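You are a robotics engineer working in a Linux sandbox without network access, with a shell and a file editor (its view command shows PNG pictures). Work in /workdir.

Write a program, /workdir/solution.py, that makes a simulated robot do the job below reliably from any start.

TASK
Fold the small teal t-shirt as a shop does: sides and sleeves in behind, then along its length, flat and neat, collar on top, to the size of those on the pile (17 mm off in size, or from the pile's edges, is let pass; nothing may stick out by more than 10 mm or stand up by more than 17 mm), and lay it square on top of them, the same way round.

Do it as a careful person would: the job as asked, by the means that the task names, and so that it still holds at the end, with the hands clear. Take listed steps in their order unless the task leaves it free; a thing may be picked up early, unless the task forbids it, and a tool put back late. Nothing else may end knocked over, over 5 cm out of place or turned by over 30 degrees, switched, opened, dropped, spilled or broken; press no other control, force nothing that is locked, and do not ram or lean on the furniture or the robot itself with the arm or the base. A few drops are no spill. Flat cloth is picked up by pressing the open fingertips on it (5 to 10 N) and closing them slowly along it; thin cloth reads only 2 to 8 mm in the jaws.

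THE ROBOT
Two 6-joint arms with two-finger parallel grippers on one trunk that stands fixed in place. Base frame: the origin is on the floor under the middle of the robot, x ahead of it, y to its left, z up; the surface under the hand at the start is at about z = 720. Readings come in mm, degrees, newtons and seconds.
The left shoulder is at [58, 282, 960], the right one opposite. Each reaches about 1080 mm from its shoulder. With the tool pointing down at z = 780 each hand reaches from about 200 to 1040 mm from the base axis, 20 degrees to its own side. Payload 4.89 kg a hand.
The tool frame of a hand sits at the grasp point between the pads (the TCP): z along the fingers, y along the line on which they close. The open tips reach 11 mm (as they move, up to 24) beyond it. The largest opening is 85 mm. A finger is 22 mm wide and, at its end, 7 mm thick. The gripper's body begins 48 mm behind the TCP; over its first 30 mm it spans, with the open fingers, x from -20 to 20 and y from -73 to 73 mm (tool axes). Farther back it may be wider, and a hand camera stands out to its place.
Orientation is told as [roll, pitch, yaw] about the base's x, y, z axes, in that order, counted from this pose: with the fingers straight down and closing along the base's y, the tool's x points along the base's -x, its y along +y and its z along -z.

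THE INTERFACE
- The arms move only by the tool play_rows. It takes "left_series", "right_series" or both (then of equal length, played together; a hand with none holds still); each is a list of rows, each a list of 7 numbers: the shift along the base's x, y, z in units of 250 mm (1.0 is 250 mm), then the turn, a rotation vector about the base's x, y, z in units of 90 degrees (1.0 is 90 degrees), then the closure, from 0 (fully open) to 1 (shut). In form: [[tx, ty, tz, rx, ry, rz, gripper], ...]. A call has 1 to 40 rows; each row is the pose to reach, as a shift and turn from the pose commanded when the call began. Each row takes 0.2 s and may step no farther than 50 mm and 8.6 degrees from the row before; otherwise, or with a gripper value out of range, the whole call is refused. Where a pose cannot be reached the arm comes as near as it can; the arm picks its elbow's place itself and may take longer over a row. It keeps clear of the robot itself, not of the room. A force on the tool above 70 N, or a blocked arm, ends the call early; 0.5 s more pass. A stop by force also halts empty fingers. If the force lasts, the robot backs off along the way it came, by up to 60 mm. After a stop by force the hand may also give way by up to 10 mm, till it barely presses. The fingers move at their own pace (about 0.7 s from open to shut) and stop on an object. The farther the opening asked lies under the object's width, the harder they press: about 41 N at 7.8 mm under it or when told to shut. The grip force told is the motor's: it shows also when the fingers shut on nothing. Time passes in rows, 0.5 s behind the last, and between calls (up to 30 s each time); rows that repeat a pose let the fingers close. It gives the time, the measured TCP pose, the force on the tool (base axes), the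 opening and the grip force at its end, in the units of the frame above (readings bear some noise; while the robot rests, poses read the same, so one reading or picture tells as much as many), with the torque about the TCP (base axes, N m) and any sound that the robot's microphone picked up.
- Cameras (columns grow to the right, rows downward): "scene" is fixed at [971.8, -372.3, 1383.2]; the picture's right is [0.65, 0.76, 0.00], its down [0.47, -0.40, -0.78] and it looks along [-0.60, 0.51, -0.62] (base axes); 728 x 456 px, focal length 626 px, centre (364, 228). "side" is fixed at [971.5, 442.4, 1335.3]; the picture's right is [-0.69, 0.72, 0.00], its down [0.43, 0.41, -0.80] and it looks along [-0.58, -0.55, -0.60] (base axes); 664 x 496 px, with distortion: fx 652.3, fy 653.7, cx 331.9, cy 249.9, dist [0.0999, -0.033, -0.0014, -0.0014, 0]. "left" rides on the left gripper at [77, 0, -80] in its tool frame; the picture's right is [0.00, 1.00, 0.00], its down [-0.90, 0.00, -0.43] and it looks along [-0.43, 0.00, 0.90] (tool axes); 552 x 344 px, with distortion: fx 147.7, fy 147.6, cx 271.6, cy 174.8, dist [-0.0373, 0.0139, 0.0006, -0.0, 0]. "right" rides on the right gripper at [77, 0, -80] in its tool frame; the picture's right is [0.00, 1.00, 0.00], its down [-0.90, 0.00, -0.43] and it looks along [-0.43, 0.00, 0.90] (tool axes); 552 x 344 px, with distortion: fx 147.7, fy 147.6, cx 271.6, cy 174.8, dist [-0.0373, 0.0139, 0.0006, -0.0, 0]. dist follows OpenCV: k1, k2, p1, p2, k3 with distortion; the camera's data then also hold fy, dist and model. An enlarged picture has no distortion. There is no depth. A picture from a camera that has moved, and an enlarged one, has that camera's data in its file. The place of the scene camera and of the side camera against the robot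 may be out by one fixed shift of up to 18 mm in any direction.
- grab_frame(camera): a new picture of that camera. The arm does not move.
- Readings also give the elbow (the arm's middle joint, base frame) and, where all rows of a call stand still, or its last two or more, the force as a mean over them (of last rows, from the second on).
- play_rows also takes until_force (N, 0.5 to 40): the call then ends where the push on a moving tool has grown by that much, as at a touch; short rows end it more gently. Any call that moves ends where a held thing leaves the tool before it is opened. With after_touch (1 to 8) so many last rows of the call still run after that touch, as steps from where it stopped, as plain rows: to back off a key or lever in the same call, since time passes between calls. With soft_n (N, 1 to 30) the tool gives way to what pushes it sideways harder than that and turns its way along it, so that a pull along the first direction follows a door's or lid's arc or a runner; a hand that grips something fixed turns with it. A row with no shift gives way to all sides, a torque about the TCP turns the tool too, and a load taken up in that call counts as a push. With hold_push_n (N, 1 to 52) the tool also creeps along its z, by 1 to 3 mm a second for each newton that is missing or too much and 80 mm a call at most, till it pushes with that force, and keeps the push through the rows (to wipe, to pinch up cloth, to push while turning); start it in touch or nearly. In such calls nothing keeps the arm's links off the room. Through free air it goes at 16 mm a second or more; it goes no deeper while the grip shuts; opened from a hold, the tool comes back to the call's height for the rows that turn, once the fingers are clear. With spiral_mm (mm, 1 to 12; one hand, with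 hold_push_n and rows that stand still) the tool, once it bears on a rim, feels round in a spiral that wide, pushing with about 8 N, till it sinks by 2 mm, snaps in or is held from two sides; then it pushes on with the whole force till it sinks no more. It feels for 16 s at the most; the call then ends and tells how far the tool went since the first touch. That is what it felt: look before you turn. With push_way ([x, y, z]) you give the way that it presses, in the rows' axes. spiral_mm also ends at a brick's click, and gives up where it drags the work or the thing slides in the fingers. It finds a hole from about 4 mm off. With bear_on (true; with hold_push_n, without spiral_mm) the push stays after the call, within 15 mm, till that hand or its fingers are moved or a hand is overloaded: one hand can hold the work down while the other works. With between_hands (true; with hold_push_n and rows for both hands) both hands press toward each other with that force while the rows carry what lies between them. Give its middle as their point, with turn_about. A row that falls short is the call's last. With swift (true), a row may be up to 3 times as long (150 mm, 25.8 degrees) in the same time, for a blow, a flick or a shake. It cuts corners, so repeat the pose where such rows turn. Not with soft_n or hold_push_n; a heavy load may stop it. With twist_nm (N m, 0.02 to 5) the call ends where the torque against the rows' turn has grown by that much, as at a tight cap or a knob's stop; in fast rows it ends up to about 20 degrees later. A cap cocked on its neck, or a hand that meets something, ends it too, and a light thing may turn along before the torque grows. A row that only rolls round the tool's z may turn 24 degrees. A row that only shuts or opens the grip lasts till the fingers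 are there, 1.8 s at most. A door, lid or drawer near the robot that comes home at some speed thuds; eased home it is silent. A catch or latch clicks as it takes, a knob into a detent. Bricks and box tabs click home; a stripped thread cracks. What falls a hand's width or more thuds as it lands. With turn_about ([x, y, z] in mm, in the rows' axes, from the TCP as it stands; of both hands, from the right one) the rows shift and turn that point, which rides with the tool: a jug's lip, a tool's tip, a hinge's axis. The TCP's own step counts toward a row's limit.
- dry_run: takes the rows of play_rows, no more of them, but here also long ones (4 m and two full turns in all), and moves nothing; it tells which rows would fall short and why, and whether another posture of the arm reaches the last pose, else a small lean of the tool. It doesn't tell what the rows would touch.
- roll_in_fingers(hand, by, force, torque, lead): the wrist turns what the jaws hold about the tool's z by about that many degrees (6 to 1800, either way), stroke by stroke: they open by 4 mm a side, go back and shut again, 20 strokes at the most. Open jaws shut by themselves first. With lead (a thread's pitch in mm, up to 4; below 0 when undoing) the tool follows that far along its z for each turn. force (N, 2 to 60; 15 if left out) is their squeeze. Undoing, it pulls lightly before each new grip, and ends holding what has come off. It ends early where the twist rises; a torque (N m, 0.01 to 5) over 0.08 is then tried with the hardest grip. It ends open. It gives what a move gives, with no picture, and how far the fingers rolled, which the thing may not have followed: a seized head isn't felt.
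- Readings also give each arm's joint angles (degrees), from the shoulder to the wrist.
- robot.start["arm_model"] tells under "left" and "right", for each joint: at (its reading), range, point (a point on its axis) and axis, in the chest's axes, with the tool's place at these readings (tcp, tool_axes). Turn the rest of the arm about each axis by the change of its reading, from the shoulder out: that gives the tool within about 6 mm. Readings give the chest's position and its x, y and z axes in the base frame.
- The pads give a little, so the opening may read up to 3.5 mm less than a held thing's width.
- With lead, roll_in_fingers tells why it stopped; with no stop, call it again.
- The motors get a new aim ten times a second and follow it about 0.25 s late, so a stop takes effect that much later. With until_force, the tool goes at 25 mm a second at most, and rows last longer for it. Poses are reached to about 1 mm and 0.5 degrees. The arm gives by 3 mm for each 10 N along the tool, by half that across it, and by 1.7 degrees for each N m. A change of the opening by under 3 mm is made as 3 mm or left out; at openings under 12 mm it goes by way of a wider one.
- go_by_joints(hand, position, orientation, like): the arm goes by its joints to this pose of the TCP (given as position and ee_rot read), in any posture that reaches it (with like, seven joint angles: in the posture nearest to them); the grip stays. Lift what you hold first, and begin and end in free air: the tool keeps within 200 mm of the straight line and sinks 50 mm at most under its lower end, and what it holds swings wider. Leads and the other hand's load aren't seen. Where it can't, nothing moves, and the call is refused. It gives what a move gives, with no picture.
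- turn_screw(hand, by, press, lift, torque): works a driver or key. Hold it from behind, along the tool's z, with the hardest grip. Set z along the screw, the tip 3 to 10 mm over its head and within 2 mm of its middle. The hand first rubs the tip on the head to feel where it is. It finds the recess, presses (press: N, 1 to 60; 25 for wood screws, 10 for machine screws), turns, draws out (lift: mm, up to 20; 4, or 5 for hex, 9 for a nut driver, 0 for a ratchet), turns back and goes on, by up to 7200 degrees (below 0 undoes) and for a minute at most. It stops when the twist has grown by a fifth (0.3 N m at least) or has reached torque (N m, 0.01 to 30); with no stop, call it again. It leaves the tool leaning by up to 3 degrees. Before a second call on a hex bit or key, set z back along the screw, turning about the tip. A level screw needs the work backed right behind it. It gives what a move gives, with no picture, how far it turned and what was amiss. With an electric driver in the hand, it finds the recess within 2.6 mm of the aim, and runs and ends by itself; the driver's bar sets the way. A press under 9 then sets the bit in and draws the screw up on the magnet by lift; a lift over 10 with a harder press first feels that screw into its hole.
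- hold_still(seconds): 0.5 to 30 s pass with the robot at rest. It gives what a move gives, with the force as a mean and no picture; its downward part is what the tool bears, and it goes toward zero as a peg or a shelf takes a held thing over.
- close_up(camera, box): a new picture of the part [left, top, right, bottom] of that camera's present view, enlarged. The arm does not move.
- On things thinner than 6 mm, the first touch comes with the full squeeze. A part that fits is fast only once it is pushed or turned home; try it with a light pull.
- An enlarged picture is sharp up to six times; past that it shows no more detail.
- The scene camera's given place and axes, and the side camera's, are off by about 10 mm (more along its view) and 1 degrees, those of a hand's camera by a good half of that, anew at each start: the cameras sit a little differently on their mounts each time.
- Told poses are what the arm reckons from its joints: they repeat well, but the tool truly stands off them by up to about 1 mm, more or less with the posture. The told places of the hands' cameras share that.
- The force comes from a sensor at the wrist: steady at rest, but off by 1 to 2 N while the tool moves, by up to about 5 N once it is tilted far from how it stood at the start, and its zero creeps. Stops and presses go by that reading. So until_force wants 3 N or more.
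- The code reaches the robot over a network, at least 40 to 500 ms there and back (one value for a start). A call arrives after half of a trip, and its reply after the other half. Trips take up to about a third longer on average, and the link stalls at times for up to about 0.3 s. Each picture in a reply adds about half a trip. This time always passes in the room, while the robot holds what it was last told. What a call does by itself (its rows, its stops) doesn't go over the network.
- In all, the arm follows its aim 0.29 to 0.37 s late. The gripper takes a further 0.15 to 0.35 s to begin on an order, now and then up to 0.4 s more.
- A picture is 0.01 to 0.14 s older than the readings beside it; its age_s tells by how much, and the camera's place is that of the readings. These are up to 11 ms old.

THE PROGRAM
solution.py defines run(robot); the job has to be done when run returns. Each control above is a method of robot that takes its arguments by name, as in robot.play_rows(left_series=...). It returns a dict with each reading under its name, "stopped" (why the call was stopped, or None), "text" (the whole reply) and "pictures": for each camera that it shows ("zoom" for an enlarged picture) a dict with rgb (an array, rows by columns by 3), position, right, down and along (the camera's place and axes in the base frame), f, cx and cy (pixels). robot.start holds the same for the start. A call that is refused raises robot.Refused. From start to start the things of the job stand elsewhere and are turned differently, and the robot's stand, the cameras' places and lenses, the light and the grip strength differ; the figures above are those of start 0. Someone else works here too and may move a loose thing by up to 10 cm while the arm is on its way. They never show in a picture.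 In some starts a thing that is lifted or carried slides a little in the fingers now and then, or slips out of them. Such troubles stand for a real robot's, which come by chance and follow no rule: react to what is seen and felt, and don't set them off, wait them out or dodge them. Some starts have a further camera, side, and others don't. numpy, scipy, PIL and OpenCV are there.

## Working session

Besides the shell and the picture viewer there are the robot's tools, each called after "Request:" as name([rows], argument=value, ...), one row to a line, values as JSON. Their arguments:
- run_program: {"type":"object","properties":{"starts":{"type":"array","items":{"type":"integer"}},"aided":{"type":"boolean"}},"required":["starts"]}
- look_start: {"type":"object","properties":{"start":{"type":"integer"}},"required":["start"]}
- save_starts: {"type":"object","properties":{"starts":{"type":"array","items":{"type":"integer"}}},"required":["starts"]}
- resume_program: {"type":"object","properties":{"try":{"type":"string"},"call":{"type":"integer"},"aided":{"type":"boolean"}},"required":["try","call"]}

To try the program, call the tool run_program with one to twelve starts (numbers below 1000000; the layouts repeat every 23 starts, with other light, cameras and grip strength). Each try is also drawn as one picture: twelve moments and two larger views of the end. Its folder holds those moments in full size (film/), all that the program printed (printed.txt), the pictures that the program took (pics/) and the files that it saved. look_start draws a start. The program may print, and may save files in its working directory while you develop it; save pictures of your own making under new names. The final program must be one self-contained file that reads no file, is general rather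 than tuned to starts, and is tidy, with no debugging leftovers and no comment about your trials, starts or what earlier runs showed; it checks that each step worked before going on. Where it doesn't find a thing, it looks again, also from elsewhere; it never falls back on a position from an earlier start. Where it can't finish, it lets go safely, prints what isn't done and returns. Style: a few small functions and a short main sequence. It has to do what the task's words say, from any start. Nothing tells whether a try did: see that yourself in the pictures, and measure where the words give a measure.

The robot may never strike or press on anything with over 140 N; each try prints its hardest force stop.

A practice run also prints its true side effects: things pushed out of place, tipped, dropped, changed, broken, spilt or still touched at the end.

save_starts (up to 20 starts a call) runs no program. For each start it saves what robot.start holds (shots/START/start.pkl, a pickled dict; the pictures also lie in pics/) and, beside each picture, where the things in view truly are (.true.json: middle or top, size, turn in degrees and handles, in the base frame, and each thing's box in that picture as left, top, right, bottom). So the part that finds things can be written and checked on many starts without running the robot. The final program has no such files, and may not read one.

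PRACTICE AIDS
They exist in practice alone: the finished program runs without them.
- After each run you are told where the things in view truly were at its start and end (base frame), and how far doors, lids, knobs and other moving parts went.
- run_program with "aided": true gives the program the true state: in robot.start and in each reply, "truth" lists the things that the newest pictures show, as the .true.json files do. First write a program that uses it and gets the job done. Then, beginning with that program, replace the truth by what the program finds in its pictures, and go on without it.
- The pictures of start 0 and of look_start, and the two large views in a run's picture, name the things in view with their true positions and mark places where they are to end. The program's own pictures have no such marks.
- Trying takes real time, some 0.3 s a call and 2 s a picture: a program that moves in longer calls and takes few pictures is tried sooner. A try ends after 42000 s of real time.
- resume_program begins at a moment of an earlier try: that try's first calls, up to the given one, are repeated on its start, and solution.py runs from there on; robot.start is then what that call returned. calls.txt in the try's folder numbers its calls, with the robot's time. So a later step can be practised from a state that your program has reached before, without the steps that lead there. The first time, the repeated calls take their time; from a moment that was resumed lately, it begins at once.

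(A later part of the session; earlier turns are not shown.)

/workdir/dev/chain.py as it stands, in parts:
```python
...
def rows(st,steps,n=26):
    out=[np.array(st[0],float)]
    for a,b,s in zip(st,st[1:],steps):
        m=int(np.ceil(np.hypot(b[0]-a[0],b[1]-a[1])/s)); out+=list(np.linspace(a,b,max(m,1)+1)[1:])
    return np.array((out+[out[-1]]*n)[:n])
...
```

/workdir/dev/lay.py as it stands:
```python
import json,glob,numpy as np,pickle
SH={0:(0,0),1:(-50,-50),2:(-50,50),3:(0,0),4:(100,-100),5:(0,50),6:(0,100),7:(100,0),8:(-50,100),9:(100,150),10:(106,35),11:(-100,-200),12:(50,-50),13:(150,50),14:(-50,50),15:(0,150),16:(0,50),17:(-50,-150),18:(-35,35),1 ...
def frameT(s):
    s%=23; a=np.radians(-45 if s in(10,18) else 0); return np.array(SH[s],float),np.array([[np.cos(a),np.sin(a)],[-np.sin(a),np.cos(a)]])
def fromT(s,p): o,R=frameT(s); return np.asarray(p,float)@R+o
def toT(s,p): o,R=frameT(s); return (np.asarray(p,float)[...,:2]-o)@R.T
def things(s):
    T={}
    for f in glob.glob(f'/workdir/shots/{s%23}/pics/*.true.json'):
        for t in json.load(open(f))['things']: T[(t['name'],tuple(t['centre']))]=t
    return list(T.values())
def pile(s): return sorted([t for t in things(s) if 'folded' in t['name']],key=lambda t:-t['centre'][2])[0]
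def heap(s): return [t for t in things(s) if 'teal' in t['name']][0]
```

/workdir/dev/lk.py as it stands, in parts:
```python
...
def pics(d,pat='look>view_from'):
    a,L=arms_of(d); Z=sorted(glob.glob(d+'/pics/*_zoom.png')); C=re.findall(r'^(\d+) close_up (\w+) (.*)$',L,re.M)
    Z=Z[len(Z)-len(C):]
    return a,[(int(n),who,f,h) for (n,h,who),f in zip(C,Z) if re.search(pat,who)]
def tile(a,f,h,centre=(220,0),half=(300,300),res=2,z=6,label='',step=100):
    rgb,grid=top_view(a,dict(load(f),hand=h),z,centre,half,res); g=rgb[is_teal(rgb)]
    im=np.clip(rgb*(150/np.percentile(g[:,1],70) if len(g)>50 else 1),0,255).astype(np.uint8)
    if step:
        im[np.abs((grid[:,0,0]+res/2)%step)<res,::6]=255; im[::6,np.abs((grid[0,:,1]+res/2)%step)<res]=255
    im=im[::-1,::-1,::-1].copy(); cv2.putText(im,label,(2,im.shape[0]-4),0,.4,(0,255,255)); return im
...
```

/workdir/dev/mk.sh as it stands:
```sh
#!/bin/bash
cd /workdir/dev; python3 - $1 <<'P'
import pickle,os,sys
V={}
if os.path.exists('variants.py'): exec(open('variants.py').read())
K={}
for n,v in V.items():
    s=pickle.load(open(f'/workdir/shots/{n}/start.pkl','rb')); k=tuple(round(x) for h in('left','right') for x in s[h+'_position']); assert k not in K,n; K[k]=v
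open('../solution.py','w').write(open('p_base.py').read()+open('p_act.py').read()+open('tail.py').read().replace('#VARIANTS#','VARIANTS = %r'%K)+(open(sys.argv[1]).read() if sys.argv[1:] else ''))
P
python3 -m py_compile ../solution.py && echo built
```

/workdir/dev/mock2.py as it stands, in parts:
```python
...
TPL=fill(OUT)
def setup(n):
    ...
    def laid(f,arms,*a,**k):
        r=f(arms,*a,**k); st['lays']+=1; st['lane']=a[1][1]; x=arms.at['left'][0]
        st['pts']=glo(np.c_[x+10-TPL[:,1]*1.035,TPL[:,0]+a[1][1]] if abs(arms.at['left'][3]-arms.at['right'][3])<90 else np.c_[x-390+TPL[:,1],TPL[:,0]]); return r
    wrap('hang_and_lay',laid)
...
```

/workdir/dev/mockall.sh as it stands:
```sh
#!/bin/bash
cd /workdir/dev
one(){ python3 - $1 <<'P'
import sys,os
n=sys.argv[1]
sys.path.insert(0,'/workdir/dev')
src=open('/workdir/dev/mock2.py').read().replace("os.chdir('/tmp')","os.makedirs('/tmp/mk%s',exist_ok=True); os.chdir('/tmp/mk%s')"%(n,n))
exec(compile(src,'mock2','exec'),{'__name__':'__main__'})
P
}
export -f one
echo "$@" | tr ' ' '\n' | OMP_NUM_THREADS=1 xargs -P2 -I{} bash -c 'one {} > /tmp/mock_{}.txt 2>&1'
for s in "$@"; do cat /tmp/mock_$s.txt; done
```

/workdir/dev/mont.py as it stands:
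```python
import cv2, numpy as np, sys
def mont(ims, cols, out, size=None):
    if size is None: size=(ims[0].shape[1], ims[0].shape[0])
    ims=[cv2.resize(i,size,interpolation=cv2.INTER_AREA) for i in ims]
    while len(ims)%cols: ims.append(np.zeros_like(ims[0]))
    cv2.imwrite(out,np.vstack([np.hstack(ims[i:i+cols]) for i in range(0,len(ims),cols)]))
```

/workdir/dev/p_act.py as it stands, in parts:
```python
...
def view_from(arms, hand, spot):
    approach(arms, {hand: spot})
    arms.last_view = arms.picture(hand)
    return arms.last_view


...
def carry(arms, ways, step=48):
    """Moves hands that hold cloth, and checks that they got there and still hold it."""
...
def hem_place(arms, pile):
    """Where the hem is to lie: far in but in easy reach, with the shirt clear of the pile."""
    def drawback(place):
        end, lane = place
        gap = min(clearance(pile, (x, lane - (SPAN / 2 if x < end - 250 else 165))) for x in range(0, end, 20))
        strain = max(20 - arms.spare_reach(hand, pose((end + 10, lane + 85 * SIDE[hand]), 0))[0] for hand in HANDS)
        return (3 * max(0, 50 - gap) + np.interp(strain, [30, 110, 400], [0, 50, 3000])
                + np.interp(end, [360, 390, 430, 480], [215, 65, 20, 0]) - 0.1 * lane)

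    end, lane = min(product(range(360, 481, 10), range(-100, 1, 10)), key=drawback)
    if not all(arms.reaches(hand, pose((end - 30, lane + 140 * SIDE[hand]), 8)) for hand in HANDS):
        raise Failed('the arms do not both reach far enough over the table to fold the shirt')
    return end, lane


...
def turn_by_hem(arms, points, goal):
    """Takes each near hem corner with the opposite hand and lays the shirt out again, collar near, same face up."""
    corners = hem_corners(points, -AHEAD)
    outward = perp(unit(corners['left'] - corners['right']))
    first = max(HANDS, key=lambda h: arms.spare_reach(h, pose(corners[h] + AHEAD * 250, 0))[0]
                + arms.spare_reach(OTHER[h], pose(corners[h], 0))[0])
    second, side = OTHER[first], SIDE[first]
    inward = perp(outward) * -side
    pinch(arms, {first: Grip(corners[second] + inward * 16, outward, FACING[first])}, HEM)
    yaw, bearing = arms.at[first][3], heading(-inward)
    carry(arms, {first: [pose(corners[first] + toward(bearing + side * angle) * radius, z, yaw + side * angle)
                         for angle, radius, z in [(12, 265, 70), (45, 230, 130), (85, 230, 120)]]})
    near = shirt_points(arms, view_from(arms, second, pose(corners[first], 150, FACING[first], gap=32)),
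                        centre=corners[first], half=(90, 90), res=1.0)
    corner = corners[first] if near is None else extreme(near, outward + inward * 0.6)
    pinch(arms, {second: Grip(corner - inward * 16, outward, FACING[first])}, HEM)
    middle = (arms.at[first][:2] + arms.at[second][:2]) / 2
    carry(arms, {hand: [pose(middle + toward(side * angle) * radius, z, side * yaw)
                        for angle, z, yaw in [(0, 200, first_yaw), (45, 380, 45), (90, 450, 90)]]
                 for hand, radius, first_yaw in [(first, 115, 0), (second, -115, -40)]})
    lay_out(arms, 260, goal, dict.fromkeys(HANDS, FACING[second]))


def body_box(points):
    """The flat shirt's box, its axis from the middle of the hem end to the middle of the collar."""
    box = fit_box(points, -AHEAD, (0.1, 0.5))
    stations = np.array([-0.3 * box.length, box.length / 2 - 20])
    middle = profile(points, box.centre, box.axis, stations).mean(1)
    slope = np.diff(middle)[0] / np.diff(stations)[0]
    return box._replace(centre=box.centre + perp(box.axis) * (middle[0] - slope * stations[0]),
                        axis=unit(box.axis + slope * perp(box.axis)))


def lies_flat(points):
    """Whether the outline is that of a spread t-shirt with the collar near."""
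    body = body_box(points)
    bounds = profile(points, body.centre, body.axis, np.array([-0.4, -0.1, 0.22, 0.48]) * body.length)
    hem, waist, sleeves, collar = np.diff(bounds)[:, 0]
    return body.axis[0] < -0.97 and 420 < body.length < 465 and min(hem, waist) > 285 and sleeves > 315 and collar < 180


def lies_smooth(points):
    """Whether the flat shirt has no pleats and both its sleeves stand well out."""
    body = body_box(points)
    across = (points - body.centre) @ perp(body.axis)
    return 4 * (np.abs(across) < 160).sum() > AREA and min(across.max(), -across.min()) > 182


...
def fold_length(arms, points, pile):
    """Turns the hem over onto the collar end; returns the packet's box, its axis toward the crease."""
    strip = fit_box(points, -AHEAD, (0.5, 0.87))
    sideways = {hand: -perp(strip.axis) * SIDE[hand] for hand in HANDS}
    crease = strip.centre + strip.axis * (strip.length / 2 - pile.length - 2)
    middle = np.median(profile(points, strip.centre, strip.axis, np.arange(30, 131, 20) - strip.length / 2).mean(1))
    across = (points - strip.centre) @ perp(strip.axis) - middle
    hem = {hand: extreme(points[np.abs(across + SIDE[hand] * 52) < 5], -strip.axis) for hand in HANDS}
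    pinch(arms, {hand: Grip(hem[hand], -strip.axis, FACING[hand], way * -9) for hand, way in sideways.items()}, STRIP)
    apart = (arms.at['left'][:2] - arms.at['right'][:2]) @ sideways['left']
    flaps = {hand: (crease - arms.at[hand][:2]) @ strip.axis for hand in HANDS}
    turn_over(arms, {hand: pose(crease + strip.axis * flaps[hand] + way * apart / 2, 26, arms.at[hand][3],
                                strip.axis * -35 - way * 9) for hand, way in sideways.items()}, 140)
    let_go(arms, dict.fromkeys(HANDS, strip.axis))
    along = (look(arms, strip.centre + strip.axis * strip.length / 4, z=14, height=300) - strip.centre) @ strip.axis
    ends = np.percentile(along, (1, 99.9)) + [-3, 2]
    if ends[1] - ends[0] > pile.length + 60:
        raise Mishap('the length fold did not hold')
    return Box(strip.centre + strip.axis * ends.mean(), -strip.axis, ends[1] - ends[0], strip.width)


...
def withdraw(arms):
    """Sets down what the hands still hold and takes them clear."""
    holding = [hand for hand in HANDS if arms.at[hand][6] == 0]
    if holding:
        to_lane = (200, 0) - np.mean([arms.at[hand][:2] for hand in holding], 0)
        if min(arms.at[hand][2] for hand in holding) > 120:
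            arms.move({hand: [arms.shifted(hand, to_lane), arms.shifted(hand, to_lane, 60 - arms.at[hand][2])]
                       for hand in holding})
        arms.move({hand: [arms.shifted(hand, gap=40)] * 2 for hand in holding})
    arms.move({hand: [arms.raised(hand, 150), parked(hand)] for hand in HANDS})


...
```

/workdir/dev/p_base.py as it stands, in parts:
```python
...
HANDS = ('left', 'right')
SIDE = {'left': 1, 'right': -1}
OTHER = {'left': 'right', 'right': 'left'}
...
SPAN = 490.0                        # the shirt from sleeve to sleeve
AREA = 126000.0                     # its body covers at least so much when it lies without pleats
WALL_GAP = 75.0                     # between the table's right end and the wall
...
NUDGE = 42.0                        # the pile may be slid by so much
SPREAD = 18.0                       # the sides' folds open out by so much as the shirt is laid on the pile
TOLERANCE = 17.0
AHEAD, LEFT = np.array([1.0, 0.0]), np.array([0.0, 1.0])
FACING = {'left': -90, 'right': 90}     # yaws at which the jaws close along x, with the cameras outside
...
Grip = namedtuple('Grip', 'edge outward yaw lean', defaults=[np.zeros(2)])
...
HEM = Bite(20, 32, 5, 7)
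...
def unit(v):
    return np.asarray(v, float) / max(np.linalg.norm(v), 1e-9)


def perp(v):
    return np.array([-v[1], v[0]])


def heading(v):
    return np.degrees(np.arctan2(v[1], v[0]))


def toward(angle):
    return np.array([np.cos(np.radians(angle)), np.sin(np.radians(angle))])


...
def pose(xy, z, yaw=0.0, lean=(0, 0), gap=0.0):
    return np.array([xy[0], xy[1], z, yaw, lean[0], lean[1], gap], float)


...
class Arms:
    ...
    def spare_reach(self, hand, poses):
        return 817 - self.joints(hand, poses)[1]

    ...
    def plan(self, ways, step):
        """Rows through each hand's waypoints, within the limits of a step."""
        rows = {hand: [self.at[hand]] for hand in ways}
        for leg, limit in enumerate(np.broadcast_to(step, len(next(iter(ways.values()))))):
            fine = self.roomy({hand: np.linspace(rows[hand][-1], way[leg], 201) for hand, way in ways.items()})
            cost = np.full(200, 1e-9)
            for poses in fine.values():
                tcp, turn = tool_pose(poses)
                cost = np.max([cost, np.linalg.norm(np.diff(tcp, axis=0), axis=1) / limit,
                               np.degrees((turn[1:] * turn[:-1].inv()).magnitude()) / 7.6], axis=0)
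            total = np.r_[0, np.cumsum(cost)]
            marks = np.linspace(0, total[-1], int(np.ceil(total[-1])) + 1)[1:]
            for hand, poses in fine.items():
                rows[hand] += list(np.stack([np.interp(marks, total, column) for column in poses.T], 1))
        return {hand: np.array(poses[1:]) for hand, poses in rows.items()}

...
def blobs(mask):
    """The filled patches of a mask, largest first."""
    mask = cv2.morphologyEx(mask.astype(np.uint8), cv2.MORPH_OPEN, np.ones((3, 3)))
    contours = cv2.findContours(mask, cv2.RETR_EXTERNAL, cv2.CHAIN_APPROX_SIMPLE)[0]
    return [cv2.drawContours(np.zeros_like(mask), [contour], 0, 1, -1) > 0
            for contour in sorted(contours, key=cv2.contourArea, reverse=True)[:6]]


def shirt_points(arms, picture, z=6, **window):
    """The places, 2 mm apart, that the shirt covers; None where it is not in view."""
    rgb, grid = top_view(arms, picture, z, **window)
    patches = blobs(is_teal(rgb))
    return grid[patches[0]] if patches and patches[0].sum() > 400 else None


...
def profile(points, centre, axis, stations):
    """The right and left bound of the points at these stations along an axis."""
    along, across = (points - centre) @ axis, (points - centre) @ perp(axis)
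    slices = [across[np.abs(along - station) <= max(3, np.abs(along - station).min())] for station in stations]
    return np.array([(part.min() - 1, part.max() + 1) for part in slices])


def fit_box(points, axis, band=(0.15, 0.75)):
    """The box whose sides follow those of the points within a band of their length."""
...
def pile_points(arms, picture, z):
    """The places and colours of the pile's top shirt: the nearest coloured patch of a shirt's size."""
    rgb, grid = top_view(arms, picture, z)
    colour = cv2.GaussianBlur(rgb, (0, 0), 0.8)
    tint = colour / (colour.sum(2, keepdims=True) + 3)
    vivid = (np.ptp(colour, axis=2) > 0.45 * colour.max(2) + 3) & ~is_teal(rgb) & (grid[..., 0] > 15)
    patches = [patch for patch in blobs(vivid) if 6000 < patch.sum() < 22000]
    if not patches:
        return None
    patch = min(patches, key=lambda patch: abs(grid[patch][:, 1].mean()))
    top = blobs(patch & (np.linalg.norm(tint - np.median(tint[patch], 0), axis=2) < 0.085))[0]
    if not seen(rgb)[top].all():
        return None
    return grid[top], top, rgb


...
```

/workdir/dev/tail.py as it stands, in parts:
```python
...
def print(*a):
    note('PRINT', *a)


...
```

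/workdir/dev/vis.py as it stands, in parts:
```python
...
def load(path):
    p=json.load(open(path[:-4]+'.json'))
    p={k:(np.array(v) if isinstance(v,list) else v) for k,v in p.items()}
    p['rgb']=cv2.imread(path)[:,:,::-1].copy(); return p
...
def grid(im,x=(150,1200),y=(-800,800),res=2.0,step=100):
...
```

```bash
cd /workdir/runs && grep -E "^ *134\b" 024_start61/calls.txt | cut -c1-900; for s in 47 48 50 54 57 61 65 89; do grep -A4 -E "stack>stack l" 024_start$s/log.txt | grep -E "stack>stack l" | cut -c1-140; grep -B3 -A1 -E "stack>stack>let_go" 024_start$s/log.txt | grep -E " T |let_go" | cut -c1-150; done
```

```text
134 295.8 s play_rows
121 [6220s t=253.6] stack>stack l[84 -318 77 -101 42 -26] F[-1.4 -0.7 2.3] w7.2 r[81 -451 78 85 31 -14] F[1.3 -1.8 -0.8] w6.4  
      T [[249, -365, 71], [244, -425, 84], [230, -406, 84], [213, -395, 86]] neck [272, -396, 64] open 0.26 top 819.0
      T [[249, -365, 71], [244, -425, 84], [230, -406, 84], [213, -395, 86]] neck [272, -397, 64] open 0.26 top 819.0
123 [6322s t=256.2] stack>stack>let_go l[50 -316 147 -102 38 -24] F[-0.9 -0.9 1.3] w26.0 r[46 -450 148 84 27 -12] F[-0.1 -2.0 -1.5] w26.4  
      T [[249, -366, 69], [245, -425, 83], [230, -407, 84], [214, -395, 85]] neck [271, -397, 64] open 0.27 top 820.0
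119 [6679s t=272.2] stack>stack l[123 -331 80 -96 44 -19] F[1.4 -3.5 1.2] w6.8 r[130 -462 80 89 45 -8] F[0.3 -0.1 1.3] w5.9  
      T [[302, -342, 67], [315, -427, 67], [241, -345, 72], [246, -374, 81]] neck [313, -374, 64] open 0.27 top 819.0
122 [6782s t=275.5] stack>stack>let_go l[89 -333 150 -96 41 -20] F[1.0 -2.7 0.6] w25.7 r[96 -463 149 89 42 -8] F[-0.6 -1.2 0.6] w26.0  
      T [[302, -342, 67], [315, -427, 67], [242, -345, 72], [248, -375, 81]] neck [315, -375, 64] open 0.28 top 814.0
118 [6067s t=247.4] stack>stack l[142 -297 84 -106 39 -32] F[0.9 -2.6 -1.2] w3.8 r[131 -431 84 87 45 2] F[-0.5 0.0 0.1] w7.0  
      T [[341, -346, 70], [305, -429, 81], [272, -412, 82], [251, -398, 85]] neck [325, -392, 66] open 0.26 top 822.0
      T [[341, -346, 70], [305, -429, 81], [272, -412, 82], [250, -398, 85]] neck [325, -391, 66] open 0.26 top 822.0
120 [6151s t=249.7] stack>stack>let_go l[107 -294 153 -106 39 -32] F[0.5 -2.3 -1.6] w25.9 r[97 -428 154 87 45 2] F[-0.8 -0.3 -0.2] w25.9  
      T [[341, -346, 70], [306, -429, 80], [272, -412, 82], [251, -398, 85]] neck [326, -391, 65] open 0.27 top 819.0
120 [6794s t=291.6] stack>stack l[210 -343 85 -95 45 -24] F[4.1 1.5 -0.1] w5.2 r[225 -475 85 90 45 -13] F[-0.4 -0.5 -0.2] w6.0  
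      T [[406, -331, 64], [397, -418, 70], [357, -392, 72], [359, -424, 84]] neck [416, -389, 64] open 0.26 top 820.0
123 [6882s t=295.5] stack>stack>let_go l[176 -347 155 -95 45 -24] F[3.2 2.0 -0.9] w26.4 r[191 -478 155 90 45 -13] F[-1.0 -0.7 -0.6] w26.0  
      T [[406, -331, 64], [397, -418, 69], [357, -392, 72], [360, -423, 84]] neck [416, -388, 64] open 0.27 top 818.0
125 [6817s t=327.5] stack>stack l[222 -325 85 -106 39 -35] F[0.9 -1.1 -1.9] w4.8 r[211 -459 82 88 45 2] F[2.3 -0.2 0.6] w6.4  
      T [[385, -357, 66], [373, -439, 73], [360, -450, 81], [354, -384, 83]] neck [410, -423, 64] open 0.28 top 821.0
128 [6909s t=331.6] stack>stack>let_go l[188 -323 156 -106 39 -35] F[1.0 -1.1 -2.2] w26.0 r[177 -456 152 88 45 2] F[1.3 -0.2 0.0] w25.5  
      T [[386, -357, 66], [374, -439, 73], [362, -450, 81], [355, -384, 82]] neck [410, -423, 64] open 0.28 top 819.0
131 [6656s t=292.8] stack>stack l[160 -309 83 -67 42 -10] F[1.2 0.9 -1.5] w6.7 r[221 -422 81 117 25 -7] F[-1.4 1.9 0.7] w6.1  
      T [[292, -284, 70], [363, -343, 67], [357, -312, 63], [335, -346, 83]] neck [368, -259, 64] open 0.29 top 827.0
134 [6753s t=295.8] stack>stack>let_go l[129 -325 154 -68 42 -13] F[0.2 2.1 -0.7] w25.6 r[192 -439 151 117 25 -10] F[-0.7 0.4 0.1] w25.9  
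      T [[279, -284, 72], [353, -347, 67], [348, -315, 63], [321, -344, 83]] neck [350, -258, 64] open 0.3 top 815.0
125 [6279s t=269.0] stack>stack l[214 -308 82 -105 39 -34] F[0.2 -0.5 -2.1] w4.7 r[206 -444 79 88 45 0] F[0.1 0.3 1.0] w5.6  
      T [[403, -318, 68], [388, -439, 69], [354, -422, 71], [356, -350, 69]] neck [405, -390, 64] open 0.29 top 817.0
128 [6391s t=271.6] stack>stack>let_go l[180 -306 152 -105 39 -34] F[-0.4 0.2 -2.5] w25.7 r[171 -443 149 88 45 0] F[-0.4 0.7 0.5] w25.7  
      T [[403, -318, 68], [388, -439, 68], [354, -422, 71], [356, -350, 68]] neck [405, -390, 64] open 0.29 top 816.0
122 [6424s t=267.4] stack>stack l[156 -273 85 -104 43 -14] F[1.1 -0.8 0.1] w5.3 r[130 -399 85 81 45 -3] F[1.0 -0.3 -0.1] w6.0  
      T [[287, -333, 67], [260, -392, 66], [295, -415, 63], [304, -359, 66]] neck [353, -387, 53] open 0.29 top 820.0
125 [6518s t=269.9] stack>stack>let_go l[122 -266 155 -104 43 -14] F[0.5 -1.0 -0.7] w25.9 r[96 -393 155 81 45 -3] F[0.7 -0.5 -0.6] w25.9  
      T [[288, -334, 67], [261, -392, 65], [295, -415, 63], [305, -359, 65]] neck [353, -387, 52] open 0.3 top 821.0
```

```bash
cd /workdir/dev && cat > ov2.py <<'P'
import sys,re,glob
from p_base import *
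exec(open('p_act.py').read())
from lk import pics,tile
from vis import load
from mont import mont
ims=[]
for d in sorted(glob.glob('../runs/02[234]_start*')):
    s=int(d.split('start')[1])
    try: a,P=pics(d)
    except Exception: continue
    Q=[p for p in P if re.search(r'spread>look>view_from',p[1])][2:]
    out=[]
    for n,who,f,h in Q[:3]:
        pts=shirt_points(a,dict(load(f),hand=h)); b=body_box(pts)
        across=(pts-b.centre)@perp(b.axis)
        bounds = profile(pts, b.centre, b.axis, np.array([-0.4, -0.1, 0.22, 0.48]) * b.length)
        out.append('L%3d x0 %3d ang %4.1f area %3d w %s %d%d'%(b.length,pts[:,0].min(),heading(-b.axis),4*(np.abs(across)<160).sum()/1000,np.diff(bounds)[:,0].round().astype(int),lies_flat(pts),lies_smooth(pts)))
        if s in(87,110,89,36): ims.append(tile(a,f,h,res=2,label=f's{s} #{n}',centre=(200,0)))
    if out and (s%23 in (9,13,18,20,7,17) or len(sys.argv)>1): print(s,s%23,*out,sep=' | ')
mont(ims,5,'v.png',(300,300))
P
python3 ov2.py; grep -h "= body" ../runs/02[34]*/log.txt | grep left | sed -E 's/.*length=np.float64\(([0-9.]+).*/\1/' | cut -c1-3 | sort | uniq -c | tr '\n' ' '
```

```text
30 | 7 | L442 x0  10 ang -0.0 area 131 w [310 320 408 132] 11
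32 | 9 | L438 x0 -24 ang  4.0 area 129 w [311 317 417 126] 11
43 | 20 | L432 x0 -20 ang  5.7 area 123 w [290 306 394  56] 10 | L438 x0 -18 ang  6.3 area 127 w [306 312 382 121] 11
36 | 13 | L438 x0 -24 ang  3.0 area 129 w [309 317 401 132] 11
40 | 17 | L436 x0 -24 ang -0.0 area 130 w [312 320 408 134] 11
41 | 18 | L434 x0 -28 ang  0.9 area 124 w [304 308 398  40] 10 | L433 x0 -18 ang  1.1 area 128 w [308 312 378 126] 11
64 | 18 | L439 x0 -24 ang  1.0 area 128 w [304 314 440 116] 11
66 | 20 | L437 x0 -26 ang  3.1 area 129 w [311 317 419 130] 11
110 | 18 | L411 x0 -28 ang -3.2 area 123 w [319 323 403 250] 00 | L411 x0 -30 ang -1.5 area 123 w [318 316 358 130] 00 | L409 x0 -30 ang -1.5 area 122 w [276 316 354 134] 00
59 | 13 | L348 x0 160 ang -77.5 area  60 w [ 69 288 166 148] 00 | L510 x0 174 ang -71.9 area  93 w [103 209 247  48] 00
87 | 18 | L407 x0 -34 ang 12.3 area 118 w [320 324 379 175] 00 | L411 x0 -36 ang  4.3 area 118 w [313 311 355 136] 00 | L411 x0 -34 ang  4.6 area 121 w [317 313 353  80] 00
89 | 20 | L435 x0 -26 ang  0.9 area 130 w [320 322 378 134] 11
      1 433       1 435       2 436       4 438       2 439       1 440       3 441       3 442       1 445       2 447 
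```

View /workdir/dev/v.png

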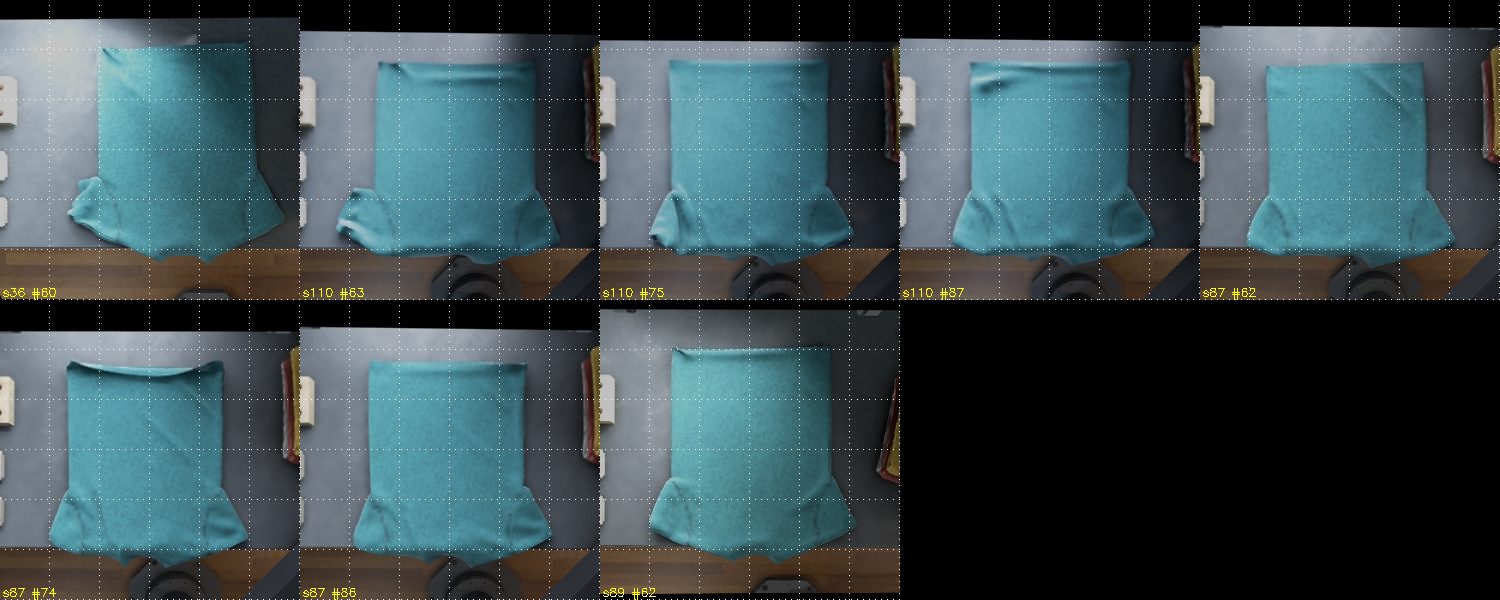

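```bash
cd /workdir/dev && python3 - <<'P'
import re
b=open('p_base.py').read(); a=open('p_act.py').read()
def rep(s,old,new):
    assert s.count(old)==1,(s.count(old),old); return s.replace(old,new)
# pile only on the right
b=rep(b,"patches = [patch for patch in blobs(vivid) if 6000 < patch.sum() < 22000]",
        "patches = [patch for patch in blobs(vivid) if 6000 < patch.sum() < 22000 and grid[patch][:, 1].mean() < 0]")
b=rep(b,"patch = min(patches, key=lambda patch: abs(grid[patch][:, 1].mean()))","patch = max(patches, key=lambda patch: grid[patch][:, 1].mean())")
b=rep(b,"the nearest coloured patch of a shirt's size.","the nearest coloured patch of its size on the right.")
b=rep(b,"AREA = 126000.0 ","LENGTH = 439.0                      # and from hem to collar\nAREA = 126000.0 ")
b=rep(b,"SPREAD = 18.0 ","SPREAD = 21.0 ")
# grip-only rows
b=rep(b,"""        rows = {hand: [self.at[hand]] for hand in ways}
        for leg, limit in enumerate(np.broadcast_to(step, len(next(iter(ways.values()))))):
""","""        rows = {hand: [self.at[hand]] for hand in ways}
        for leg, limit in enumerate(np.broadcast_to(step, len(next(iter(ways.values()))))):
            if all(np.allclose(way[leg][:6], (way[leg - 1] if leg else self.at[hand])[:6]) for hand, way in ways.items()):
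                for hand, way in ways.items():      # only a row that stands quite still waits for the fingers
                    rows[hand].append(np.r_[rows[hand][-1][:6], way[leg][6]])
                continue
""")
a=rep(a,"""    first = max(HANDS, key=lambda h: arms.spare_reach(h, pose(corners[h] + AHEAD * 250, 0))[0]
                + arms.spare_reach(OTHER[h], pose(corners[h], 0))[0])
    second, side = OTHER[first], SIDE[first]
    inward = perp(outward) * -side
""","""    first = max(HANDS, key=lambda hand: arms.spare_reach(hand, pose(corners[hand] + AHEAD * 230, 0))[0])
    second, side = OTHER[first], SIDE[first]
    inward = perp(outward) * -side
    leans = {hand: LEFT * -15 * SIDE[hand] for hand in HANDS}       # these keep the wrists apart
""")
a=rep(a,"""    carry(arms, {first: [pose(corners[first] + toward(bearing + side * angle) * radius, z, yaw + side * angle)
                         for angle, radius, z in [(12, 265, 70), (45, 230, 130), (85, 230, 120)]]})
    near = shirt_points(arms, view_from(arms, second, pose(corners[first], 150, FACING[first], gap=32)),
""","""    carry(arms, {first: [pose(corners[first] + toward(bearing + turn) * radius, z, yaw + turn, leans[first])
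                         for turn, radius, z in [(12 * side, 265, 70), (45 * side, 230, 130), (85 * side, 230, 120)]]})
    near = shirt_points(arms, view_from(arms, second, pose(corners[first], 150, FACING[first], leans[second], 32)),
""")
a=rep(a,"Grip(corner - inward * 16, outward, FACING[first])}, HEM)","Grip(corner - inward * 16, outward, FACING[first], leans[second])}, HEM)")
a=rep(a,"""    carry(arms, {hand: [pose(middle + toward(side * angle) * radius, z, side * yaw)
""","""    carry(arms, {hand: [pose(middle + toward(side * angle) * radius, z, side * yaw, leans[hand] * (1 - angle / 90))
""")
a=rep(a,'''def body_box(points):
    """The flat shirt's box, its axis from the middle of the hem end to the middle of the collar."""
    box = fit_box(points, -AHEAD, (0.1, 0.5))
    stations = np.array([-0.3 * box.length, box.length / 2 - 20])
    middle = profile(points, box.centre, box.axis, stations).mean(1)
    slope = np.diff(middle)[0] / np.diff(stations)[0]
    return box._replace(centre=box.centre + perp(box.axis) * (middle[0] - slope * stations[0]),
                        axis=unit(box.axis + slope * perp(box.axis)))
''','''def whole(box):
    """The shirt's box, made up by what of its collar end hangs over the table's edge."""
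    hidden = np.clip(LENGTH - box.length, 0, 45) * ((box.centre + box.axis * box.length / 2)[0] < -10)
    return box._replace(centre=box.centre + box.axis * hidden / 2, length=box.length + hidden)


def body_box(points):
    """The flat shirt's box, its axis from the middle of the hem end to the middle of the collar, where that shows."""
    box = fit_box(points, -AHEAD, (0.1, 0.5))
    stations = np.r_[-0.3 * box.length, box.length / 2 - np.arange(14, 27, 2)]
    bounds = profile(points, box.centre, box.axis, stations)
    middle, collar = bounds.mean(1), np.flatnonzero(np.abs(np.diff(bounds)[:, 0] - 145) < 35)
    collar = collar[collar > 0]
    slope = np.median((middle[collar] - middle[0]) / (stations[collar] - stations[0])) if len(collar) > 2 else 0
    return whole(box._replace(centre=box.centre + perp(box.axis) * (middle[0] - slope * stations[0]),
                              axis=unit(box.axis + slope * perp(box.axis))))
''')
a=rep(a,"strip = fit_box(points, -AHEAD, (0.5, 0.87))","strip = whole(fit_box(points, -AHEAD, (0.5, 0.87)))")
open('p_base.py','w').write(b); open('p_act.py','w').write(a)
P
cat > ov3.py <<'P'
import sys,re,glob
from p_base import *
exec(open('p_act.py').read())
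from lk import pics,tile
from vis import load
def old_box(points):
    box = fit_box(points, -AHEAD, (0.1, 0.5))
    stations = np.array([-0.3 * box.length, box.length / 2 - 20])
    middle = profile(points, box.centre, box.axis, stations).mean(1)
    slope = np.diff(middle)[0] / np.diff(stations)[0]
    return box._replace(centre=box.centre + perp(box.axis) * (middle[0] - slope * stations[0]),axis=unit(box.axis + slope * perp(box.axis)))
for d in sorted(glob.glob('../runs/02[234]_start*')):
    s=int(d.split('start')[1])
    if s in (55,59,27): continue
    a,P=pics(d); L=open(d+'/log.txt').read().split('\n')
    Q=[p for p in P if re.search(r'spread>look>view_from',p[1])][2:]
    for n,who,f,h in Q[:3]:
        pts=shirt_points(a,dict(load(f),hand=h)); b=body_box(pts); o=old_box(pts); fb=fit_box(pts,-AHEAD,(0.1,0.5))
        i=[k for k,l in enumerate(L) if l.startswith(f'{n} close_up')][0]
        T=[l for l in L[:i+2] if l.startswith('      T')][-1]; neck=np.array(eval(re.search(r'neck (\[.*?\])',T)[1]))
        across=(pts-b.centre)@perp(b.axis)
        bounds = profile(pts, b.centre, b.axis, np.array([-0.4, -0.1, 0.22, 0.48]) * b.length)
        w=np.diff(profile(pts,fb.centre,fb.axis,fb.length/2-np.arange(14,27,4)))[:,0]
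        print('%3d %2d L%3d x0 %3d neck off: sides %4.0f old %4.0f new %4.0f area %3d'%(s,s%23,b.length,pts[:,0].min(),*[(neck[:2]-x.centre)@perp(x.axis) for x in (fb,o,b)],4*(np.abs(across)<160).sum()/1000),np.diff(bounds)[:,0].round().astype(int),w.round().astype(int),int(lies_flat(pts)),int(lies_smooth(pts)))
P
python3 ov3.py
```

```text
 26  3 L447 x0  32 neck off: sides    7 old    0 new    1 area 127 [220 324 408 130] [154 170 184 202] 0 1
 26  3 L436 x0  72 neck off: sides   -1 old   -7 new   -6 area 122 [319 315 374 145] [161 179 191 213] 1 0
 26  3 L440 x0  56 neck off: sides   -3 old   -5 new   -5 area 128 [322 318 376 142] [160 178 188 204] 1 1
276  0 L445 x0  48 neck off: sides    8 old    4 new    4 area 132 [322 322 400 124] [142 158 176 192] 1 1
 28  5 L445 x0   4 neck off: sides    4 old   -5 new   -5 area 129 [306 317 408 118] [136 148 164 180] 1 1
 30  7 L442 x0  10 neck off: sides   17 old    6 new    6 area 130 [310 320 408 132] [152 170 190 204] 1 1
 31  8 L443 x0  20 neck off: sides    6 old    0 new    0 area 128 [306 316 412 124] [142 158 176 194] 1 1
 32  9 L439 x0 -24 neck off: sides    7 old    3 new   -2 area 129 [311 317 418 126] [156 176 200 220] 1 1
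 34 11 L442 x0  88 neck off: sides    4 old    3 new    3 area 133 [320 320 424 128] [148 164 178 196] 1 1
 35 12 L443 x0  12 neck off: sides   11 old    4 new    2 area 131 [318 322 422 122] [144 160 180 198] 1 1
 37 14 L442 x0  44 neck off: sides   -1 old   -5 new   -6 area 130 [312 314 372 132] [156 172 188 206] 1 1
 38 15 L442 x0  10 neck off: sides    7 old   -2 new   -3 area 128 [305 317 421 122] [144 160 178 194] 1 1
 43 20 L439 x0 -20 neck off: sides    4 old   -5 new   -6 area 123 [291 306 398  20] [136 170 187 209] 1 0
 43 20 L439 x0 -18 neck off: sides    7 old   -0 new   -0 area 127 [306 312 382 121] [151 167 179 201] 1 1
 44 21 L444 x0   2 neck off: sides   10 old    1 new    2 area 131 [320 320 386 126] [140 156 178 198] 1 1
 24  1 L439 x0  58 neck off: sides   10 old   -5 new   -5 area 130 [322 324 422 126] [144 162 178 198] 1 1
 25  2 L441 x0  52 neck off: sides    9 old    1 new    3 area 128 [314 316 390 122] [144 162 176 192] 1 0
 29  6 L441 x0   8 neck off: sides    5 old   -4 new   -4 area 131 [314 318 416 130] [142 156 172 190] 1 1
 36 13 L439 x0 -24 neck off: sides   10 old    1 new    2 area 129 [309 317 401 132] [160 172 190 208] 1 1
 39 16 L438 x0   8 neck off: sides    6 old   -2 new   -3 area 130 [311 319 429 126] [150 164 186 202] 1 1
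 40 17 L439 x0 -24 neck off: sides   12 old    5 new   12 area 130 [312 320 408 126] [162 184 204 224] 1 1
 41 18 L439 x0 -28 neck off: sides   17 old    7 new    8 area 124 [304 308 400  24] [ 58 136 166 182] 1 0
 41 18 L439 x0 -18 neck off: sides    0 old   -6 new   -7 area 128 [308 312 382 104] [154 176 194 214] 1 1
 42 19 L442 x0  52 neck off: sides    4 old   -1 new   -2 area 131 [318 322 432 126] [142 156 170 186] 1 1
 45 22 L448 x0   4 neck off: sides    6 old    2 new    2 area 130 [308 316 396 130] [150 170 186 200] 1 1
 64 18 L439 x0 -24 neck off: sides    3 old   -3 new   -3 area 128 [304 314 440 116] [132 152 170 188] 1 1
 66 20 L439 x0 -26 neck off: sides    5 old   -1 new   -1 area 129 [311 317 419 124] [158 178 196 218] 1 1
110 18 L439 x0 -28 neck off: sides   12 old   20 new   12 area 123 [320 322 426   2] [276 298 330 350] 1 0
110 18 L439 x0 -30 neck off: sides    1 old    9 new    1 area 123 [318 316 376  10] [162 266 286 296] 1 0
110 18 L439 x0 -30 neck off: sides    1 old   10 new    2 area 122 [308 316 380  10] [164 272 298 316] 1 0
 47  1 L441 x0  58 neck off: sides   10 old    3 new    3 area 130 [318 320 398 126] [152 172 190 206] 1 1
 48  2 L438 x0  62 neck off: sides   -1 old   -6 new   -2 area 128 [311 313 403 124] [142 158 180 194] 1 1
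 50  4 L442 x0   4 neck off: sides    4 old   -4 new   -3 area 130 [312 318 394 132] [154 170 182 198] 1 1
 54  8 L445 x0  16 neck off: sides   11 old    5 new    6 area 131 [316 318 394 126] [146 162 182 198] 1 1
 57 11 L442 x0  54 neck off: sides   10 old    1 new    0 area 131 [318 318 390 124] [144 162 180 198] 1 1
 61 15 L441 x0  -2 neck off: sides   10 old    2 new    1 area 131 [314 322 428 142] [156 170 184 202] 1 1
 65 19 L447 x0  52 neck off: sides    2 old   -8 new   -7 area 128 [300 310 378 136] [148 162 178 190] 1 1
 87 18 L439 x0 -34 neck off: sides    1 old  -56 new    1 area 122 [314 316 388   2] [106 138 212 320] 1 0
 87 18 L439 x0 -36 neck off: sides   -3 old  -26 new  -24 area 119 [313 311 373   2] [144 174 200 276] 1 0
 87 18 L439 x0 -34 neck off: sides    6 old  -19 new    6 area 122 [316 312 372  10] [156 188 262 298] 1 0
 89 20 L439 x0 -26 neck off: sides    9 old    2 new   10 area 130 [320 322 380 118] [172 192 212 234] 1 1
```

```bash
cd /workdir/dev && python3 - <<'P'
a=open('p_act.py').read(); b=open('p_base.py').read()
def rep(s,old,new):
    assert s.count(old)==1,(s.count(old),old); return s.replace(old,new)
i=a.index('def body_box'); j=a.index('def lies_flat')
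a=a[:i]+'''def body_box(points):
    """The flat shirt's box, its axis from the middle of the hem end to the middle of the collar, where that shows."""
    box = fit_box(points, -AHEAD, (0.1, 0.5))
    stations = np.array([-0.3 * box.length, box.length / 2 - 20])
    middle = profile(points, box.centre, box.axis, stations).mean(1)
    slope = np.diff(middle)[0] / np.diff(stations)[0] * (box.length > LENGTH - 15)
    return whole(box._replace(centre=box.centre + perp(box.axis) * (middle[0] - slope * stations[0]),
                              axis=unit(box.axis + slope * perp(box.axis))))


'''+a[j:]
a=rep(a,"product(range(360, 481, 10), range(-100, 1, 10))","product([360, *range(390, 481, 10)], range(-100, 1, 10))")
a=rep(a,'''    across = (points - body.centre) @ perp(body.axis)
    return 4 * (np.abs(across) < 160).sum() > AREA and min(across.max(), -across.min()) > 182
''','''    along, across = (points - body.centre) @ body.axis + body.length / 2, (points - body.centre) @ perp(body.axis)
    return 4 * ((np.abs(across) < 160) & (along < 370)).sum() > AREA and min(across.max(), -across.min()) > 182
''')
open('p_act.py','w').write(a)
s=open('ov3.py').read().replace("4*(np.abs(across)<160).sum()/1000","4*(np.abs(across)<160).sum()/1000").replace("np.diff(bounds)[:,0].round().astype(int),w.round().astype(int)","'%.1f'%(4*((np.abs(across)<160)&((pts-b.centre)@b.axis+b.length/2<370)).sum()/1000),round(min(across.max(), -across.min()))")
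open('ov3.py','w').write(s)
P
python3 ov3.py | sed 's/neck off: //'
```

```text
 26  3 L447 x0  32 sides    7 old    0 new    0 area 127 110.1 202 0 0
 26  3 L436 x0  72 sides   -1 old   -7 new   -7 area 122 108.5 190 1 0
 26  3 L440 x0  56 sides   -3 old   -5 new   -5 area 128 112.8 191 1 0
276  0 L445 x0  48 sides    8 old    4 new    4 area 132 116.2 203 1 0
 28  5 L445 x0   4 sides    4 old   -5 new   -5 area 129 113.8 204 1 0
 30  7 L442 x0  10 sides   17 old    6 new    6 area 131 114.4 210 1 0
 31  8 L443 x0  20 sides    6 old    0 new    0 area 128 113.1 208 1 0
 32  9 L439 x0 -24 sides    7 old    3 new    3 area 129 115.1 211 1 0
 34 11 L442 x0  88 sides    4 old    3 new    3 area 133 117.3 207 1 0
 35 12 L443 x0  12 sides   11 old    4 new    4 area 132 115.9 202 1 0
 37 14 L442 x0  44 sides   -1 old   -5 new   -5 area 130 114.2 201 1 0
 38 15 L442 x0  10 sides    7 old   -2 new   -2 area 128 113.4 206 1 0
 43 20 L439 x0 -20 sides    4 old   -5 new   -5 area 123 110.7 197 1 0
 43 20 L439 x0 -18 sides    7 old   -0 new   -0 area 127 113.4 183 1 0
 44 21 L444 x0   2 sides   10 old    1 new    1 area 131 114.6 205 1 0
 24  1 L439 x0  58 sides   10 old   -5 new   -5 area 130 115.8 199 1 0
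 25  2 L441 x0  52 sides    9 old    1 new    1 area 128 113.8 172 1 0
 29  6 L441 x0   8 sides    5 old   -4 new   -4 area 131 116.7 204 1 0
 36 13 L439 x0 -24 sides   10 old    1 new    1 area 129 114.6 202 1 0
 39 16 L438 x0   8 sides    6 old   -2 new   -2 area 130 115.6 204 1 0
 40 17 L439 x0 -24 sides   12 old    5 new    5 area 130 115.2 201 1 0
 41 18 L439 x0 -28 sides   17 old    7 new    7 area 124 112.6 202 1 0
 41 18 L439 x0 -18 sides    0 old   -6 new   -6 area 128 114.5 200 1 0
 42 19 L442 x0  52 sides    4 old   -1 new   -1 area 131 116.4 210 1 0
 45 22 L448 x0   4 sides    6 old    2 new    2 area 130 112.9 209 1 0
 64 18 L439 x0 -24 sides    3 old   -3 new   -3 area 128 114.2 219 1 0
 66 20 L439 x0 -26 sides    5 old   -1 new   -1 area 129 114.7 206 1 0
110 18 L439 x0 -28 sides   12 old   20 new   12 area 123 114.6 216 1 0
110 18 L439 x0 -30 sides    1 old    9 new    1 area 123 115.8 197 1 0
110 18 L439 x0 -30 sides    1 old   10 new    2 area 122 114.8 194 1 0
 47  1 L441 x0  58 sides   10 old    3 new    3 area 130 115.4 213 1 0
 48  2 L438 x0  62 sides   -1 old   -6 new   -6 area 128 115.1 209 1 0
 50  4 L442 x0   4 sides    4 old   -4 new   -4 area 130 114.9 206 1 0
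 54  8 L445 x0  16 sides   11 old    5 new    5 area 131 114.5 207 1 0
 57 11 L442 x0  54 sides   10 old    1 new    1 area 131 116.0 204 1 0
 61 15 L441 x0  -2 sides   10 old    2 new    2 area 131 115.9 207 1 0
 65 19 L447 x0  52 sides    2 old   -8 new   -8 area 128 112.0 201 1 0
 87 18 L439 x0 -34 sides    1 old  -56 new    1 area 122 116.6 206 1 0
 87 18 L439 x0 -36 sides   -3 old  -26 new   -3 area 119 112.7 192 1 0
 87 18 L439 x0 -34 sides    6 old  -19 new    6 area 122 115.1 186 1 0
 89 20 L439 x0 -26 sides    9 old    2 new    2 area 130 115.5 204 1 0
```

```bash
cd /workdir/dev && python3 - <<'P'
a=open('p_act.py').read(); b=open('p_base.py').read()
def rep(s,old,new):
    assert s.count(old)==1,(s.count(old),old); return s.replace(old,new)
b=rep(b,"AREA = 126000.0                     # its body covers at least so much when it lies without pleats","AREA = 111500.0                     # up to the shoulders it covers at least so much when it lies without pleats")
b=rep(b,"SPREAD = 21.0 ","SPREAD = 22.0 ")
b=rep(b,"""            if all(np.allclose(way[leg][:6], (way[leg - 1] if leg else self.at[hand])[:6]) for hand, way in ways.items()):
""","""            if all(np.allclose(way[leg][:6], [self.at[hand], *way][leg][:6]) for hand, way in ways.items()):
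""")
a=rep(a,"    ends = np.percentile(along, (1, 99.9)) + [-3, 2]\n","    ends = np.percentile(along, 1) - 3, max(np.percentile(along, 99.9) + 2, strip.length / 2 - 2)\n")
a=rep(a,"strip.axis * ends.mean(), -strip.axis","strip.axis * np.mean(ends), -strip.axis")
a=rep(a,"to_lane, 60 - arms.at[hand][2])","to_lane, 90 - arms.at[hand][2])")
open('p_act.py','w').write(a); open('p_base.py','w').write(b)
m=open('mock2.py').read()
m=rep(m,"np.c_[x-390+TPL[:,1],TPL[:,0]]","np.c_[x-255+TPL[:,1]*.75,TPL[:,0]]")
open('mock2.py','w').write(m)
P
awk 'length>120' p_base.py p_act.py; ./mk.sh; ./mockall.sh $(seq 0 22) 2>&1 | cut -c1-200 | grep -v -E "chest (left|right)': \(1[3-9]|wall right 1': \(1[1-9]"
```

```text
built
== 0 t 226 calls 132 origin [430. 108.] packet [229. 186.] ['hem_place (450, -10)', 'hold -1 45 0 -14 66 0', 'hold -1 45 0 -14 66 0'] 
== 1 t 223 calls 140 origin [430. 134.] packet [229. 186.] ['hem_place (480, 0)', 'hold -10 45 0 -20 66 0', 'hold -10 45 0 -20 66 0'] 
== 2 t 224 calls 138 origin [430.  95.] packet [229. 186.] ['hem_place (470, 0)', 'hold -4 45 0 -14 66 0', 'hold -4 45 0 -14 66 0'] 
== 3 t 225 calls 134 origin [430.  94.] packet [229. 186.] ['hem_place (450, 0)', 'hold -4 45 0 -14 66 0', 'hold -4 45 0 -14 66 0'] 
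== 4 t 227 calls 133 origin [430. 134.] packet [229. 186.] ['hem_place (430, 0)', 'hold 5 45 0 -29 78 0', 'hold 5 45 0 -29 78 0'] 
== 5 t 227 calls 133 origin [430. 134.] packet [229. 186.] ['hem_place (430, -30)', 'hold 5 45 0 -8 66 0', 'hold 5 45 0 -8 66 0'] 
== 6 t 229 calls 134 origin [430. 134.] packet [229. 186.] ['hem_place (430, -20)', 'hold -1 45 0 -11 66 0', 'hold -1 45 0 -11 66 0'] 
== 7 t 230 calls 133 origin [430. 134.] packet [229. 186.] ['hem_place (410, -10)', 'hold 5 45 0 -14 66 0', 'hold 5 45 0 -14 66 0'] 
== 8 t 228 calls 134 origin [430. 123.] packet [229. 186.] ['hem_place (430, -10)', 'hold -16 45 0 -26 66 0', 'hold -16 45 0 -26 66 0'] 
== 9 t 249 calls 141 origin [430. 125.] packet [229. 186.] ['hem_place (390, -90)', 'hold -10 45 23 -24 66 0', 'hold -10 45 6 -20 66 0'] 
   134 pat>_stereo>view_from>approach {'wall right 1': (8, 4)}
   136 pat>_stereo>view_from>approach {'wall right 1': (8, 0)}
== 10 t 25 calls 19 origin [430. 116.] packet [228. 199.] [' Not done: the arms do not both reach far enough over the table to fold the shirt'] 
== 11 t 234 calls 151 origin [430. 134.] packet [229. 186.] ['hem_place (480, 0)', 'hold 5 45 0 -29 78 49', 'hold 5 45 0 -29 78 7'] 
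== 12 t 229 calls 134 origin [430. 122.] packet [229. 186.] ['hem_place (430, -40)', 'hold -7 45 0 -17 66 0', 'hold -7 45 0 -17 66 0'] 
== 13 t 244 calls 141 origin [430. 134.] packet [229. 186.] ['hem_place (390, -90)', 'hold -16 45 18 -26 66 0', 'hold -16 45 8 -26 66 0'] 
   123 stack>stack {'arms53': (13, 32)}
   126 stack>stack>let_go {'arms53': (10, 1)}
   127 pat>pat {'arms53': (17, 0)}
== 14 t 227 calls 138 origin [430. 113.] packet [229. 186.] ['hem_place (470, -10)', 'hold -10 45 0 -20 66 0', 'hold -10 45 0 -20 66 0'] 
   123 stack>stack>let_go {'chest left': (20, 4)}
== 15 t 251 calls 141 origin [430. 134.] packet [229. 186.] ['hem_place (420, 0)', 'hold -6 45 58 -16 66 0', 'hold -6 45 35 -16 66 0'] 
   21 open_up>take_heap>pinch>approach {'arms43': (13, 20)}
   24 hang_and_lay {'arms43': (16, 4)}
== 16 t 227 calls 134 origin [430. 134.] packet [229. 186.] ['hem_place (430, -20)', 'hold -16 45 0 -26 66 0', 'hold -16 45 0 -26 66 0'] 
== 17 t 222 calls 140 origin [430. 134.] packet [229. 186.] ['hem_place (410, 0)', 'hold 5 45 0 -11 66 0', 'hold 5 45 0 -11 66 0'] 
== 18 t 254 calls 154 origin [430. 134.] packet [229. 186.] ['hem_place (360, 0)', 'hold 5 3 0 -26 78 65', 'hold 5 3 0 -26 78 23'] 
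   90 fold_sides>fold_side>fold_side>let_go {'arms30': (14, 6)}
   91 fold_side>look>view_from>approach {'arms30': (14, 0)}
   139 stack>stack>let_go {'arms60': (16, 5)}
== 19 t 240 calls 141 origin [430. 100.] packet [229. 186.] ['hem_place (480, 0)', 'hold -4 45 0 -29 78 42', 'hold 5 45 0 -29 78 0'] 
== 20 t 231 calls 134 origin [430. 134.] packet [229. 186.] ['hem_place (390, 0)', 'hold 5 45 0 -5 66 0', 'hold 5 45 0 -5 66 0'] 
== 21 t 222 calls 139 origin [430. 134.] packet [229. 186.] ['hem_place (480, 0)', 'hold 5 45 0 -8 66 0', 'hold 5 45 0 -8 66 0'] 
== 22 t 226 calls 134 origin [430.  98.] packet [229. 186.] ['hem_place (430, -10)', 'hold -7 45 0 -17 66 0', 'hold -7 45 0 -17 66 0'] 
```

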